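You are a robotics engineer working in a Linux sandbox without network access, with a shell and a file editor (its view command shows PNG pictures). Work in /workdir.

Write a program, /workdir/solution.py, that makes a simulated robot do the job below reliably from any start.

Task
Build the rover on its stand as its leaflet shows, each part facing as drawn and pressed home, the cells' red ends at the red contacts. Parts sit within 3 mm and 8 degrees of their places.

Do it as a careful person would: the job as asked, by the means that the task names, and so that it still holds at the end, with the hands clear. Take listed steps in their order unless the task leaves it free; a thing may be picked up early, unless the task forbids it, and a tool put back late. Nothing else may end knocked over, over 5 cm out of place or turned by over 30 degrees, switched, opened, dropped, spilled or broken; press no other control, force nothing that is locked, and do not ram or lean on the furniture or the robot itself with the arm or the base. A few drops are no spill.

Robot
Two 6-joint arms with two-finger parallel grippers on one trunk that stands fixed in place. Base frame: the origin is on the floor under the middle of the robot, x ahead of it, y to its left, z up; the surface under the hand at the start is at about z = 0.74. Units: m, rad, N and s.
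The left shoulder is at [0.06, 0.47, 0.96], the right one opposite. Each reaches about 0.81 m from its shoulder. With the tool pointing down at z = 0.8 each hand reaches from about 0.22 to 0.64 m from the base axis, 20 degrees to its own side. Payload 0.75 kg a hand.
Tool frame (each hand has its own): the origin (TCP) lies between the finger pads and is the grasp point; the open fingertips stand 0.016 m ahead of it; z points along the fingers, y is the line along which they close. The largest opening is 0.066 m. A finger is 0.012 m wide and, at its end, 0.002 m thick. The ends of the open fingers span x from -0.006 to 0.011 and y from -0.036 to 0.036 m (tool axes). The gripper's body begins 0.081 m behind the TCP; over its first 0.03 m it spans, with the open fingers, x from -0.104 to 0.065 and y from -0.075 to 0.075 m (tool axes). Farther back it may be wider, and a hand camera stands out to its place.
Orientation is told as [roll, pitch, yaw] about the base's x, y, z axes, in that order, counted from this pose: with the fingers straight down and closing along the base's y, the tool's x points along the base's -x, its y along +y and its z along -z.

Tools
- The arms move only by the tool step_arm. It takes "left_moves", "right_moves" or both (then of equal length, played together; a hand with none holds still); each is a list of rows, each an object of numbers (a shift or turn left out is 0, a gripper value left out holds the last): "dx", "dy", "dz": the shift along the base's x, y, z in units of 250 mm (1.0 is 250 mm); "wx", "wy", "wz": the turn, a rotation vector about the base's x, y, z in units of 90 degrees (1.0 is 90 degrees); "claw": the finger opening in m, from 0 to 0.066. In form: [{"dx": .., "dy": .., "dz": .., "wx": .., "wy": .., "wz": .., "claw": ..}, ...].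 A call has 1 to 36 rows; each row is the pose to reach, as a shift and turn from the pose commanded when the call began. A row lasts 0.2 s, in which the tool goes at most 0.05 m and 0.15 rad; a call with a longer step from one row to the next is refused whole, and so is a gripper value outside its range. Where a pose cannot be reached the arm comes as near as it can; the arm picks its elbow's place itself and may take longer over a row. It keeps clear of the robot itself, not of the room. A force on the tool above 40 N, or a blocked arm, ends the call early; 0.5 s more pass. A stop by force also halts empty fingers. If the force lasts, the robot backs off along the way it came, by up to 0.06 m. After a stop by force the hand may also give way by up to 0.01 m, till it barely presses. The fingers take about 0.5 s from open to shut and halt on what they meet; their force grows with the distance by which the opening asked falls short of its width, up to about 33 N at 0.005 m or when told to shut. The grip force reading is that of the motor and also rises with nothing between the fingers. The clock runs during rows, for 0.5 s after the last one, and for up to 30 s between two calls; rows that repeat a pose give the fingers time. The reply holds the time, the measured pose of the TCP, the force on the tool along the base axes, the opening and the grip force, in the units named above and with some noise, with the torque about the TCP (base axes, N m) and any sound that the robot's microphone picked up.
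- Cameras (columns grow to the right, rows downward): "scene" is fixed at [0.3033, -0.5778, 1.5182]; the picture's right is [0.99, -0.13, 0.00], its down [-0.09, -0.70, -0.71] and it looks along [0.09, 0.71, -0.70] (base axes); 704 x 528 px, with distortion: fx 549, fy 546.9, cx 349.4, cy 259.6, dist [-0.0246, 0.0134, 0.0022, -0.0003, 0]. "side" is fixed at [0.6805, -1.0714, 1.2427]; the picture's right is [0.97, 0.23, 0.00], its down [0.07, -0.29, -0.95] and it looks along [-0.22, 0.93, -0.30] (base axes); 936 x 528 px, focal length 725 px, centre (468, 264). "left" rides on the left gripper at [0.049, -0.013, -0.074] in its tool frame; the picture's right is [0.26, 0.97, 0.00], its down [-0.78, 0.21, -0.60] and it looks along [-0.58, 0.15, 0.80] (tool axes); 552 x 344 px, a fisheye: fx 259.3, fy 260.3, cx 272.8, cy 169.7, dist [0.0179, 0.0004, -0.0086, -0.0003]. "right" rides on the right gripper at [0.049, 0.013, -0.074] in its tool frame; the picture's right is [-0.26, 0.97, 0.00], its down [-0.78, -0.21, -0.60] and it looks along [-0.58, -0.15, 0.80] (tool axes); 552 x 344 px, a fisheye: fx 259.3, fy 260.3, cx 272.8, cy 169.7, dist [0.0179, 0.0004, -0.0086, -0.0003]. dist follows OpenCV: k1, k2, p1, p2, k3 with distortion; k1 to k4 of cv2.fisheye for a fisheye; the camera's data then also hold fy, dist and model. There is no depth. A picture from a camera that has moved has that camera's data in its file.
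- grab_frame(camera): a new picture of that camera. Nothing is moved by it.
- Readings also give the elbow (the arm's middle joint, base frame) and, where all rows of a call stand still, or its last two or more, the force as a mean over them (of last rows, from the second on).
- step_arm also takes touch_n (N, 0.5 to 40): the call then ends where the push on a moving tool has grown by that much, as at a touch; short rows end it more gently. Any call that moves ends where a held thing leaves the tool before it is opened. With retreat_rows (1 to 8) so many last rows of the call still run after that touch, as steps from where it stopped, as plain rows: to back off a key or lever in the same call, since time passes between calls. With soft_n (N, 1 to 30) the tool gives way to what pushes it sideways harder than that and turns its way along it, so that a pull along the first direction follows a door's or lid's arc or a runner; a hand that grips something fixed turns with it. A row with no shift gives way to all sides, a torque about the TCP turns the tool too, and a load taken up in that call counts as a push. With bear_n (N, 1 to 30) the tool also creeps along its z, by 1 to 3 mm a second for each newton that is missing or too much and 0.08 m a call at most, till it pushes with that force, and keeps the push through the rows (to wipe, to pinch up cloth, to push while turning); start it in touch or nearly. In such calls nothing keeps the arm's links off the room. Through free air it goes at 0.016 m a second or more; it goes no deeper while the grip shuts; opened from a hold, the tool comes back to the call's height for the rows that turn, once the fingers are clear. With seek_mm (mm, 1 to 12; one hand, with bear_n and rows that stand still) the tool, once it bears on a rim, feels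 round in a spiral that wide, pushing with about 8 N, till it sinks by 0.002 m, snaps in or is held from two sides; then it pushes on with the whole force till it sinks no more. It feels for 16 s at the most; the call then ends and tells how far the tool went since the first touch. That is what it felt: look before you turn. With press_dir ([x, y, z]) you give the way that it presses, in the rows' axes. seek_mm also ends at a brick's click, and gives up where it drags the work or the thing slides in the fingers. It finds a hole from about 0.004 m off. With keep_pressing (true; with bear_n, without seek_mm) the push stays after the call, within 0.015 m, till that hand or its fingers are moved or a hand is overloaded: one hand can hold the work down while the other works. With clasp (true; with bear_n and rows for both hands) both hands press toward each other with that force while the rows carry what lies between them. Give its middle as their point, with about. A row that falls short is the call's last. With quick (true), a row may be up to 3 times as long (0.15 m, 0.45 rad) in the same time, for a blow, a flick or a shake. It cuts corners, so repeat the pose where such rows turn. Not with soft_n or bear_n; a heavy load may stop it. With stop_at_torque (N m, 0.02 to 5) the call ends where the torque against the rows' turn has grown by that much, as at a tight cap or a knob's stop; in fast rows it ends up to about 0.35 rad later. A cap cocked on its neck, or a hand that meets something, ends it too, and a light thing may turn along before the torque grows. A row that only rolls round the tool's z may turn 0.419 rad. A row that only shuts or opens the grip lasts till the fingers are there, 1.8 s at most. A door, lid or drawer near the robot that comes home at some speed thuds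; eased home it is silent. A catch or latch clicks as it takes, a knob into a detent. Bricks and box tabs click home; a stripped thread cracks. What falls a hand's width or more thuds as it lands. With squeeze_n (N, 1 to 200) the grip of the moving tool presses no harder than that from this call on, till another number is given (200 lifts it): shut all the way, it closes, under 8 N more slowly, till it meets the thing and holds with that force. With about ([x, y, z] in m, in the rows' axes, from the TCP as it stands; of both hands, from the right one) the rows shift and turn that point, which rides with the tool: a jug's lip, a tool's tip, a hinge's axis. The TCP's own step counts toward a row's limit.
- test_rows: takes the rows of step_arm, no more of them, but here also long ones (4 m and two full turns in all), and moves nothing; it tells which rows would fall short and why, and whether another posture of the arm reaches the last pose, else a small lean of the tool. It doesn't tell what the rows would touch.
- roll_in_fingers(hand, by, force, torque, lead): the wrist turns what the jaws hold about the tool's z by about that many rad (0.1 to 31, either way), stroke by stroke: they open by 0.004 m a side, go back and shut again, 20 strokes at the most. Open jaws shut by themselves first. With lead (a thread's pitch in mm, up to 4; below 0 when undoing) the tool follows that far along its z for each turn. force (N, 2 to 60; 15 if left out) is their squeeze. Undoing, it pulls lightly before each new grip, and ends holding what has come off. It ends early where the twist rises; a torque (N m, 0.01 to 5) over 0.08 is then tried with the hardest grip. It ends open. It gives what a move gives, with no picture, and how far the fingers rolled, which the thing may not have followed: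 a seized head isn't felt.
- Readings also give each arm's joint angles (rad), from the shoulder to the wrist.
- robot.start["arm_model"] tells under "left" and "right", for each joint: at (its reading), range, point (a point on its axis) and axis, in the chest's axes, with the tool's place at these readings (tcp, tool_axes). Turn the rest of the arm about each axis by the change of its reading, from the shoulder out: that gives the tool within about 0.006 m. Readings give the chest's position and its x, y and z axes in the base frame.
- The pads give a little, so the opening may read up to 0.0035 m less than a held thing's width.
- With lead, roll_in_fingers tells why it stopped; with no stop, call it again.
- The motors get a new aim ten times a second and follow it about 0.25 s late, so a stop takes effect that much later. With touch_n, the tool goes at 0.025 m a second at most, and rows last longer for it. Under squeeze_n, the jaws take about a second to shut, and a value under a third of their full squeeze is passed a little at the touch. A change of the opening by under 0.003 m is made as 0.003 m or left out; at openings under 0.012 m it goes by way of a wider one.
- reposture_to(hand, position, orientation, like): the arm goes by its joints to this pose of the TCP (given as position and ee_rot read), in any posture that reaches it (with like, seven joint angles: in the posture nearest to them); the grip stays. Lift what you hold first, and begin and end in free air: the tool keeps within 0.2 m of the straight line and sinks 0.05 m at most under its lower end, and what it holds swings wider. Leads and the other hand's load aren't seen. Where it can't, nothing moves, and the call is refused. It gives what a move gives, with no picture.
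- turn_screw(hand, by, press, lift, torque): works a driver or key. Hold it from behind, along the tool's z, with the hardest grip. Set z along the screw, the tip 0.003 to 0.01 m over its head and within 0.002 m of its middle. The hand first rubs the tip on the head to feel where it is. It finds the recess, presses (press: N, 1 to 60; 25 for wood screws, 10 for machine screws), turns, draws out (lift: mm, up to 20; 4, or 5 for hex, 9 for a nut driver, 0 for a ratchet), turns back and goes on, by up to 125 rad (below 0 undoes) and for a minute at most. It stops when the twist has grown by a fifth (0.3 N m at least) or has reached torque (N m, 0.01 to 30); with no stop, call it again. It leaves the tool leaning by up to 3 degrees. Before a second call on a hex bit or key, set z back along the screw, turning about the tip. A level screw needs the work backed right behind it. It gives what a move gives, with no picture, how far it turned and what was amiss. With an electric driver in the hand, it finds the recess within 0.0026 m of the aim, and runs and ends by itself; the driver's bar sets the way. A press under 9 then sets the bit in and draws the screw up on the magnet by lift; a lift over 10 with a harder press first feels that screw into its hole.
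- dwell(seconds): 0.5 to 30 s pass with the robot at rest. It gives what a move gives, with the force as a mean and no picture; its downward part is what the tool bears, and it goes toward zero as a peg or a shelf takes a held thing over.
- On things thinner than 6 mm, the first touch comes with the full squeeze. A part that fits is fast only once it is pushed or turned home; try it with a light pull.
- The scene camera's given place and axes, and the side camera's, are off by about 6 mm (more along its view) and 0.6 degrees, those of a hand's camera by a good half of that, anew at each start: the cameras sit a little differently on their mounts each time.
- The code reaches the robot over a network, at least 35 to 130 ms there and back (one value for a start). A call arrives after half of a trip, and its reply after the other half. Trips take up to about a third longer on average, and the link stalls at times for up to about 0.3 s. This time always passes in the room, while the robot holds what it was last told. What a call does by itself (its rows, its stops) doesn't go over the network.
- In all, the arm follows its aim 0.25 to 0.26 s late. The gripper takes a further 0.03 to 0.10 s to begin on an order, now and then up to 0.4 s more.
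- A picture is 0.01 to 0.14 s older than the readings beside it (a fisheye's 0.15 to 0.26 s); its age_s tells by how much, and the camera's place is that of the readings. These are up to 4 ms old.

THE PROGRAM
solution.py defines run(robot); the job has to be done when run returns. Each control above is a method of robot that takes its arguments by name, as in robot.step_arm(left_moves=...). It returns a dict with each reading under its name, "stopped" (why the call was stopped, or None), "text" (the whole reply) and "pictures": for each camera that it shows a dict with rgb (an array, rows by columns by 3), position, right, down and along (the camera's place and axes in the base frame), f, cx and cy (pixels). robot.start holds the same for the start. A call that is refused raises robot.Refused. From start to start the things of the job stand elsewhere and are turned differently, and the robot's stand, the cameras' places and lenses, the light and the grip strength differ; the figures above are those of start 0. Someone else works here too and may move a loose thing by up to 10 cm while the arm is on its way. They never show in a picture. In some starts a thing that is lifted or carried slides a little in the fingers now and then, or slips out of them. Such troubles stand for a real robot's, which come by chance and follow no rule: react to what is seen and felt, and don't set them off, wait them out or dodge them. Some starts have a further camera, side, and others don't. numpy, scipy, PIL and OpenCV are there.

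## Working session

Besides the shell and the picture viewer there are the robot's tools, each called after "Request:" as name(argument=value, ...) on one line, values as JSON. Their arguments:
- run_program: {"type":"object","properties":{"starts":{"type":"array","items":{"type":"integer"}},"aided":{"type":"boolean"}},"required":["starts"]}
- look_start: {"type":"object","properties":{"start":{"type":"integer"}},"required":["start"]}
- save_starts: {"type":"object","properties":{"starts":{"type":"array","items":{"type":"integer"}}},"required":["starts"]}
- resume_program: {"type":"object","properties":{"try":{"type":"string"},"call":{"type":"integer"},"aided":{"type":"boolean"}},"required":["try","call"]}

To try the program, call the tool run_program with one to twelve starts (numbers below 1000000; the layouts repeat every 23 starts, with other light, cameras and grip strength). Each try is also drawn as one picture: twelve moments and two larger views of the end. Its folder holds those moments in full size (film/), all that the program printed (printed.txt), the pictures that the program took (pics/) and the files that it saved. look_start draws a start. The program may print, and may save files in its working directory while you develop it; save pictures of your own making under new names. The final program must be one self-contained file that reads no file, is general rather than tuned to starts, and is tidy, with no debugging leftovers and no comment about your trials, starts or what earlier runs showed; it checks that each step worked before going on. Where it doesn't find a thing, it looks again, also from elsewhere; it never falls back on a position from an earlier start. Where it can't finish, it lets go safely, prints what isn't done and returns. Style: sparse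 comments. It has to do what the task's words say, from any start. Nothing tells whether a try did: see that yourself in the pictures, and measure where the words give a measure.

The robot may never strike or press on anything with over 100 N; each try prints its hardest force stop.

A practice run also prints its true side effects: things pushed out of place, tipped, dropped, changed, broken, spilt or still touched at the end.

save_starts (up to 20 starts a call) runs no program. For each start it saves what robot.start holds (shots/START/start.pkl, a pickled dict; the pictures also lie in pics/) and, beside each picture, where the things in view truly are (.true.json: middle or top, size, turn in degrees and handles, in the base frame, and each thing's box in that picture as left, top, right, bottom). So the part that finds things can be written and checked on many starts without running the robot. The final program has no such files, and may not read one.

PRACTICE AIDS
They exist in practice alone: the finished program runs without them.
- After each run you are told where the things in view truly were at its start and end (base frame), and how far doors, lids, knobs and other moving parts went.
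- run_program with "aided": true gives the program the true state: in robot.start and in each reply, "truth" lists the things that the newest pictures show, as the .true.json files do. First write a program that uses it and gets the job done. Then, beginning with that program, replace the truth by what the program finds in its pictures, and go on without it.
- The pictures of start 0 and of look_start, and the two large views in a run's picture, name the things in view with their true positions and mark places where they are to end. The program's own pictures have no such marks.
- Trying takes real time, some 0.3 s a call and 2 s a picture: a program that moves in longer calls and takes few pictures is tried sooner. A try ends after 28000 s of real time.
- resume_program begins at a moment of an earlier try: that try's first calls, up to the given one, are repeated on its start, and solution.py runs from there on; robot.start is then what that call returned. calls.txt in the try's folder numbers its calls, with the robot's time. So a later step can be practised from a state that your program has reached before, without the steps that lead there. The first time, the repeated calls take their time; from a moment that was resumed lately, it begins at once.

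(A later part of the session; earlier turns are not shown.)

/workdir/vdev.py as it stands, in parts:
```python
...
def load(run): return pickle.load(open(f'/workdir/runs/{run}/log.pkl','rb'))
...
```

View /workdir/start0/pics/000_scene.png

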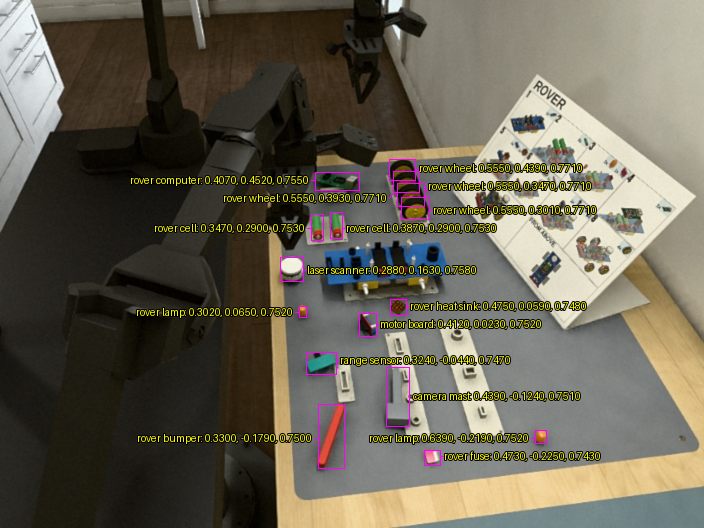

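View /workdir/tmp/b.png

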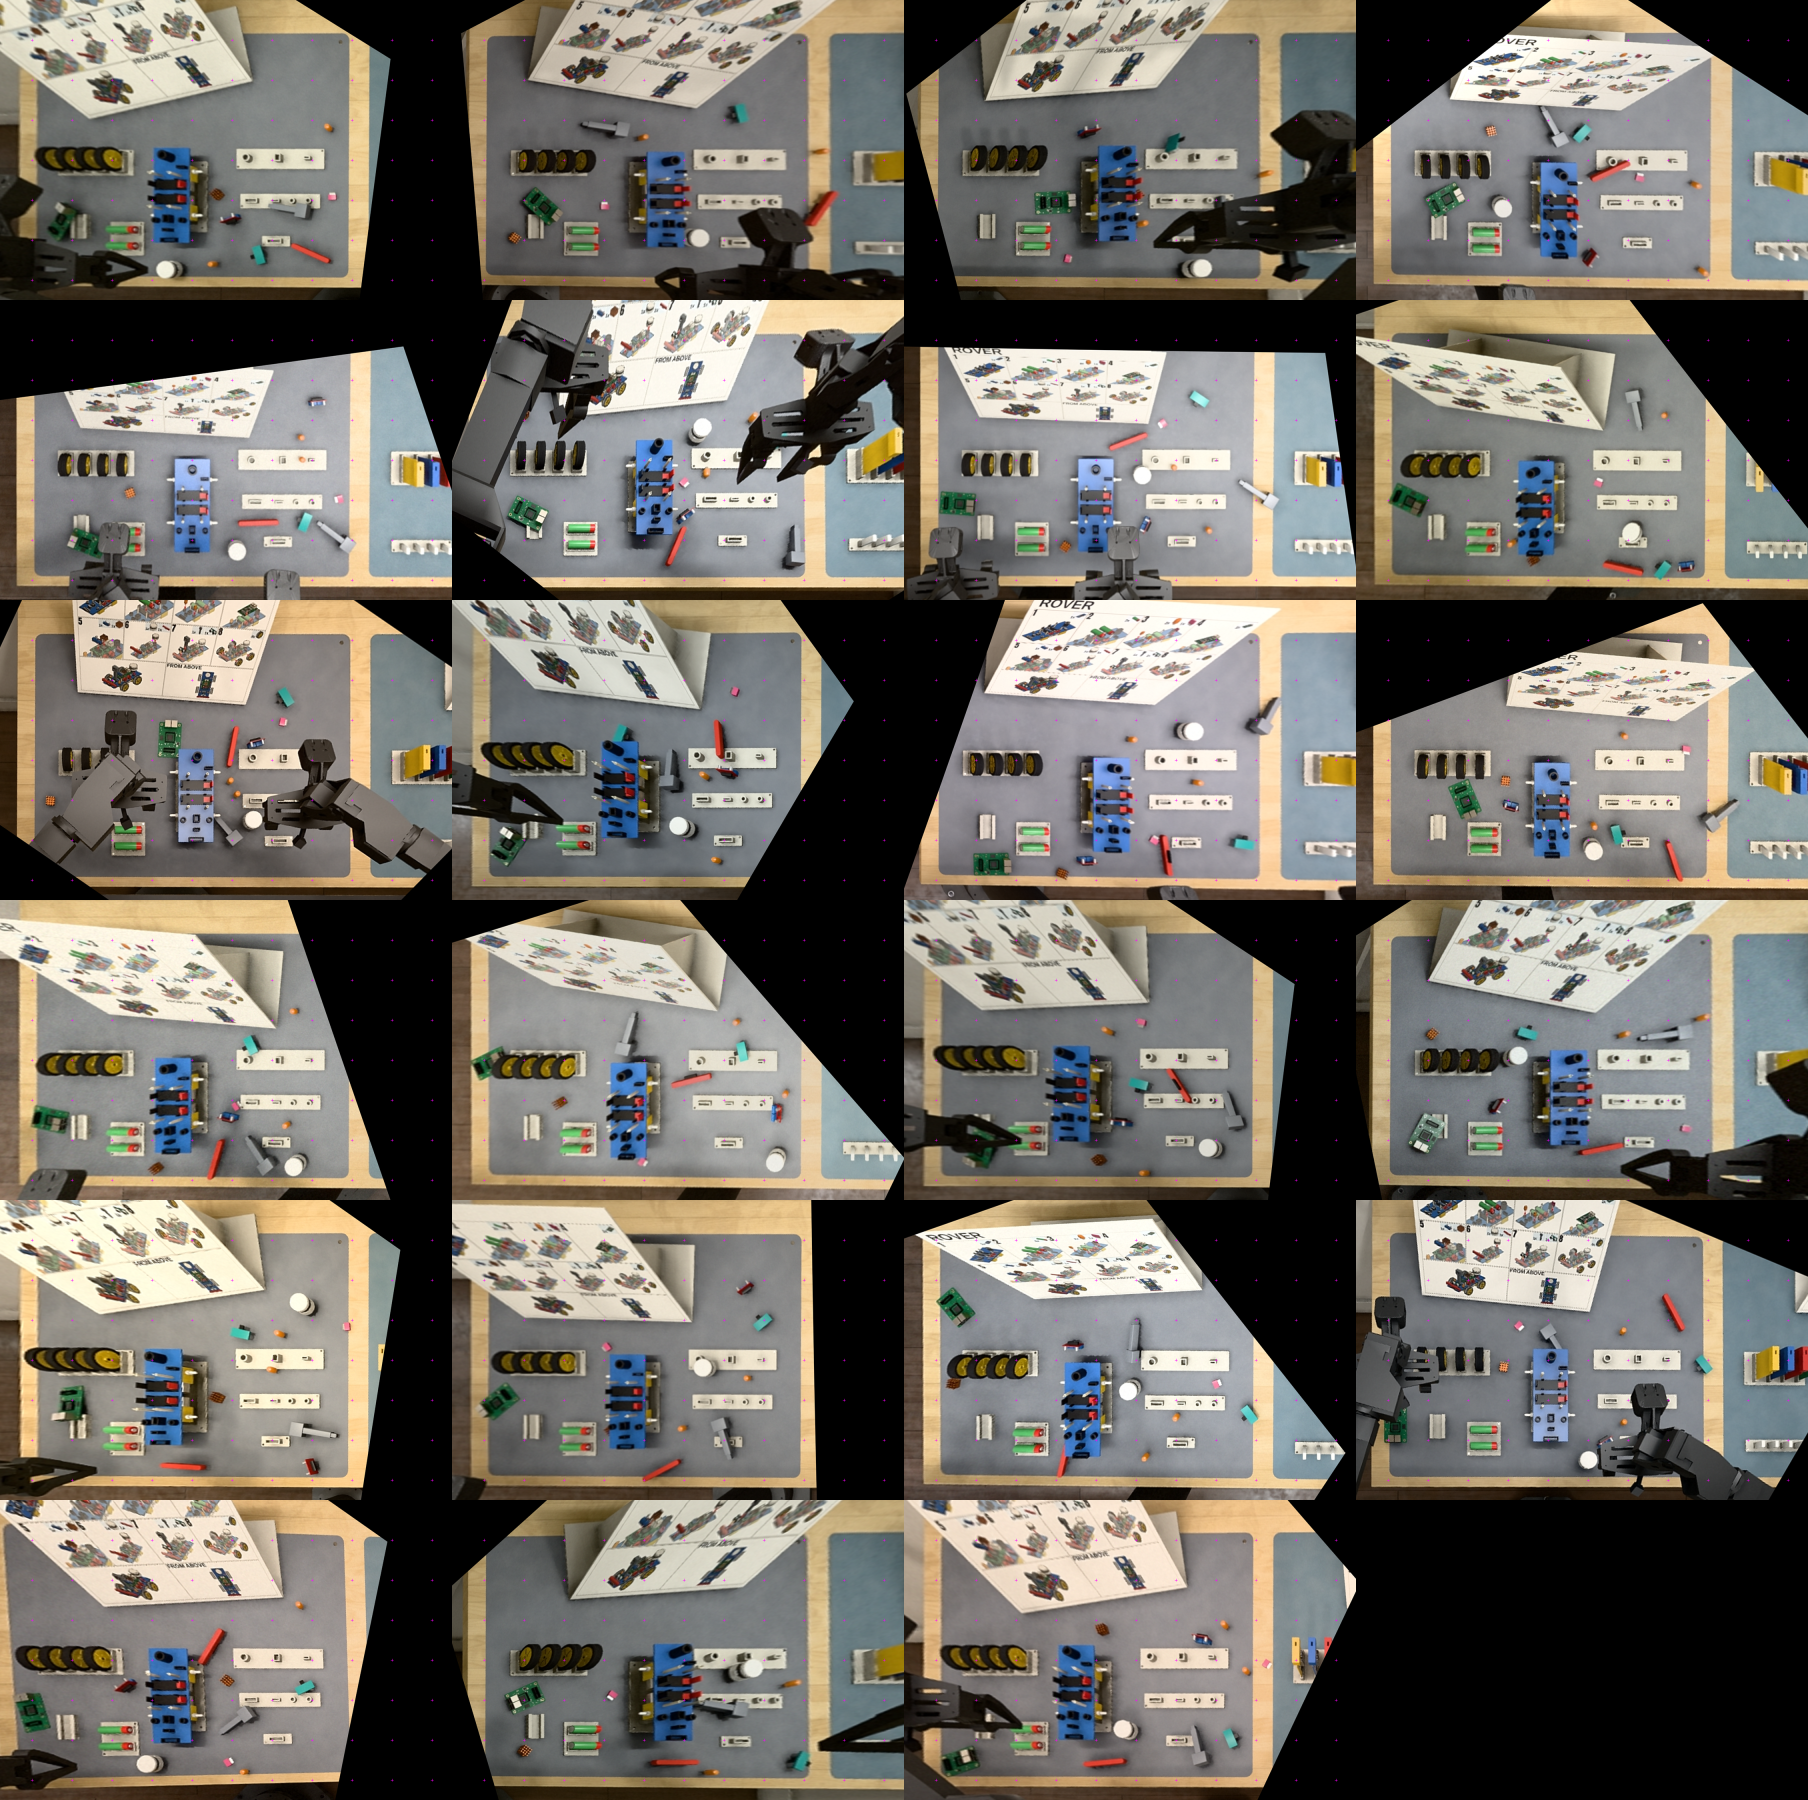

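```bash
cd /workdir && python tmp/crops.py 150 tmp/a.png computer "camera mast" && python tmp/crops.py 100 tmp/b.png "motor board" "range sensor" "laser scanner" && python tmp/crops.py 70 tmp/c.png "heat sink" fuse lamp; sed -n 24,60p tmp/tr.txt | cut -c1-260; python - <<'E'
import json
T=json.load(open('/workdir/shots/0/pics/000_scene.true.json'))
print({k:v for k,v in T.items() if k!='things'})
for t in T['things']: print(t)
E
```

```text
23 16 [0.3852, 0.354, 1.056] [0.2879, 0.0045, 0.99] [ 0.3013 -0.6003  1.4901] ['right_joint angles', 'right_elbow', 'chest position', 'chest axes', 'pictures', 'arm_model'] [0.0, -0.0, 0.96] [0.06, 0.47, 0.0]
24 16 [0.2661, 0.1129, 1.065] [0.2764, -0.0823, 1.0765] [0.3055 0.5278 1.5928] ['right_joint angles', 'right_elbow', 'chest position', 'chest axes', 'pictures', 'arm_model'] [-0.0, -0.0002, 0.96] [0.06, 0.47, 0.0]
25 16 [0.3802, 0.1708, 0.9909] [0.273, -0.0928, 1.0673] [ 0.6163 -0.684   1.4728] ['right_joint angles', 'right_elbow', 'chest position', 'chest axes', 'pictures', 'arm_model'] [-0.0001, -0.0001, 0.9601] [0.06, 0.47, 0.0]
rover wheel
   0 [0.555, 0.439, 0.771] [0.054, 0.054, 0.02] 0.0 90 [0.744, 0.798] {}
   0 [0.555, 0.393, 0.771] [0.054, 0.054, 0.02] 0.0 90 [0.744, 0.798] {}
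   0 [0.555, 0.347, 0.771] [0.054, 0.054, 0.02] 0.0 90 [0.744, 0.798] {}
   0 [0.555, 0.301, 0.771] [0.054, 0.054, 0.02] 0.0 90 [0.744, 0.798] {}
   1 [0.555, 0.289, 0.771] [0.054, 0.054, 0.02] 0.0 90 [0.744, 0.798] {}
   1 [0.555, 0.243, 0.771] [0.054, 0.054, 0.02] 0.0 90 [0.744, 0.798] {}
   1 [0.555, 0.197, 0.771] [0.054, 0.054, 0.02] 0.0 90 [0.744, 0.798] {}
   1 [0.555, 0.151, 0.771] [0.054, 0.054, 0.02] 0.0 90 [0.744, 0.798] {}
   2 [0.555, 0.339, 0.771] [0.054, 0.054, 0.02] 0.0 90 [0.744, 0.798] {}
   2 [0.555, 0.293, 0.771] [0.054, 0.054, 0.02] 0.0 90 [0.744, 0.798] {}
   2 [0.555, 0.247, 0.771] [0.054, 0.054, 0.02] 0.0 90 [0.744, 0.798] {}
   2 [0.555, 0.201, 0.771] [0.054, 0.054, 0.02] 0.0 90 [0.744, 0.798] {}
   3 [0.555, 0.289, 0.771] [0.054, 0.054, 0.02] 0.0 90 [0.744, 0.798] {}
   3 [0.555, 0.243, 0.771] [0.054, 0.054, 0.02] 0.0 90 [0.744, 0.798] {}
   3 [0.555, 0.197, 0.771] [0.054, 0.054, 0.02] 0.0 90 [0.744, 0.798] {}
   3 [0.555, 0.151, 0.771] [0.054, 0.054, 0.02] 0.0 90 [0.744, 0.798] {}
   4 [0.505, 0.239, 0.771] [0.054, 0.054, 0.02] 0.0 90 [0.744, 0.798] {}
   4 [0.505, 0.193, 0.771] [0.054, 0.054, 0.02] 0.0 90 [0.744, 0.798] {}
   4 [0.505, 0.147, 0.771] [0.054, 0.054, 0.02] 0.0 90 [0.744, 0.798] {}
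   4 [0.505, 0.101, 0.771] [0.054, 0.054, 0.02] 0.0 90 [0.744, 0.798] {}
   5 [0.555, 0.339, 0.771] [0.054, 0.054, 0.02] 0.0 90 [0.744, 0.798] {}
   5 [0.555, 0.293, 0.771] [0.054, 0.054, 0.02] 0.0 90 [0.744, 0.798] {}
   5 [0.555, 0.247, 0.771] [0.054, 0.054, 0.02] 0.0 90 [0.744, 0.798] {}
   5 [0.555, 0.201, 0.771] [0.054, 0.054, 0.02] 0.0 90 [0.744, 0.798] {}
   6 [0.505, 0.139, 0.771] [0.054, 0.054, 0.02] 0.0 90 [0.744, 0.798] {}
   6 [0.505, 0.093, 0.771] [0.054, 0.054, 0.02] 0.0 90 [0.744, 0.798] {}
   6 [0.505, 0.047, 0.771] [0.054, 0.054, 0.02] 0.0 90 [0.744, 0.798] {}
   6 [0.505, 0.001, 0.771] [0.054, 0.054, 0.02] 0.0 90 [0.744, 0.798] {}
   7 [0.555, 0.239, 0.771] [0.054, 0.054, 0.02] 0.0 90 [0.744, 0.798] {}
   7 [0.555, 0.193, 0.771] [0.054, 0.054, 0.02] 0.0 90 [0.744, 0.798] {}
   7 [0.555, 0.147, 0.771] [0.054, 0.054, 0.02] 0.0 90 [0.744, 0.798] {}
   7 [0.555, 0.101, 0.771] [0.054, 0.054, 0.02] 0.0 90 [0.744, 0.798] {}
   8 [0.505, 0.339, 0.771] [0.054, 0.054, 0.02] 0.0 90 [0.744, 0.798] {}
{'time_s': 0.0}
{'name': 'rover wheel', 'centre': [0.555, 0.439, 0.771], 'size': [0.054, 0.054, 0.02], 'yaw': 0.0, 'tilt': 90, 'foot_top_z': [0.744, 0.798], 'box': [389, 159, 415, 180]}
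{'name': 'rover wheel', 'centre': [0.555, 0.393, 0.771], 'size': [0.054, 0.054, 0.02], 'yaw': 0.0, 'tilt': 90, 'foot_top_z': [0.744, 0.798], 'box': [393, 171, 419, 192]}
{'name': 'rover wheel', 'centre': [0.555, 0.347, 0.771], 'size': [0.054, 0.054, 0.02], 'yaw': 0.0, 'tilt': 90, 'foot_top_z': [0.744, 0.798], 'box': [397, 183, 424, 206]}
{'name': 'rover wheel', 'centre': [0.555, 0.301, 0.771], 'size': [0.054, 0.054, 0.02], 'yaw': 0.0, 'tilt': 90, 'foot_top_z': [0.744, 0.798], 'box': [401, 197, 429, 219]}
{'name': 'rover cell', 'centre': [0.347, 0.29, 0.753], 'size': [0.065, 0.018, 0.018], 'yaw': -90.0, 'tilt': 10, 'foot_top_z': [0.742, 0.764], 'box': [311, 214, 323, 240]}
{'name': 'rover cell', 'centre': [0.387, 0.29, 0.753], 'size': [0.065, 0.018, 0.018], 'yaw': -90.0, 'tilt': 10, 'foot_top_z': [0.742, 0.764], 'box': [330, 212, 342, 238]}
{'name': 'rover computer', 'centre': [0.407, 0.452, 0.755], 'size': [0.056, 0.088, 0.017], 'yaw': -121.0, 'tilt': 14, 'foot_top_z': [0.74, 0.77], 'box': [315, 172, 359, 190]}
{'name': 'rover heat sink', 'centre': [0.475, 0.059, 0.748], 'size': [0.02, 0.02, 0.016], 'yaw': -136.0, 'tilt': 0, 'foot_top_z': [0.74, 0.756], 'box': [390, 299, 406, 315]}
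{'name': 'motor board', 'centre': [0.412, 0.023, 0.752], 'size': [0.04, 0.024, 0.019], 'yaw': 110.0, 'tilt': 93, 'foot_top_z': [0.739, 0.764], 'box': [359, 313, 376, 336]}
{'name': 'rover fuse', 'centre': [0.473, -0.225, 0.743], 'size': [0.019, 0.005, 0.02], 'yaw': -89.0, 'tilt': 90, 'foot_top_z': [0.74, 0.745], 'box': [424, 450, 440, 465]}
{'name': 'rover lamp', 'centre': [0.302, 0.065, 0.752], 'size': [0.014, 0.014, 0.024], 'yaw': 10.0, 'tilt': 0, 'foot_top_z': [0.74, 0.764], 'box': [299, 306, 306, 317]}
{'name': 'rover lamp', 'centre': [0.639, -0.219, 0.752], 'size': [0.014, 0.014, 0.024], 'yaw': 109.0, 'tilt': 0, 'foot_top_z': [0.74, 0.764], 'box': [535, 430, 546, 443]}
{'name': 'laser scanner', 'centre': [0.288, 0.163, 0.758], 'size': [0.042, 0.042, 0.036], 'yaw': 95.0, 'tilt': 0, 'foot_top_z': [0.74, 0.776], 'box': [280, 257, 303, 281]}
{'name': 'camera mast', 'centre': [0.439, -0.124, 0.751], 'size': [0.034, 0.027, 0.102], 'yaw': -9.0, 'tilt': 85, 'foot_top_z': [0.733, 0.769], 'box': [386, 367, 409, 426]}
{'name': 'range sensor', 'centre': [0.324, -0.044, 0.747], 'size': [0.045, 0.015, 0.032], 'yaw': 17.0, 'tilt': 90, 'foot_top_z': [0.74, 0.755], 'box': [306, 352, 336, 374]}
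{'name': 'rover bumper', 'centre': [0.33, -0.179, 0.75], 'size': [0.1, 0.012, 0.02], 'yaw': -114.0, 'tilt': 0, 'foot_top_z': [0.74, 0.76], 'box': [318, 404, 344, 468]}
```

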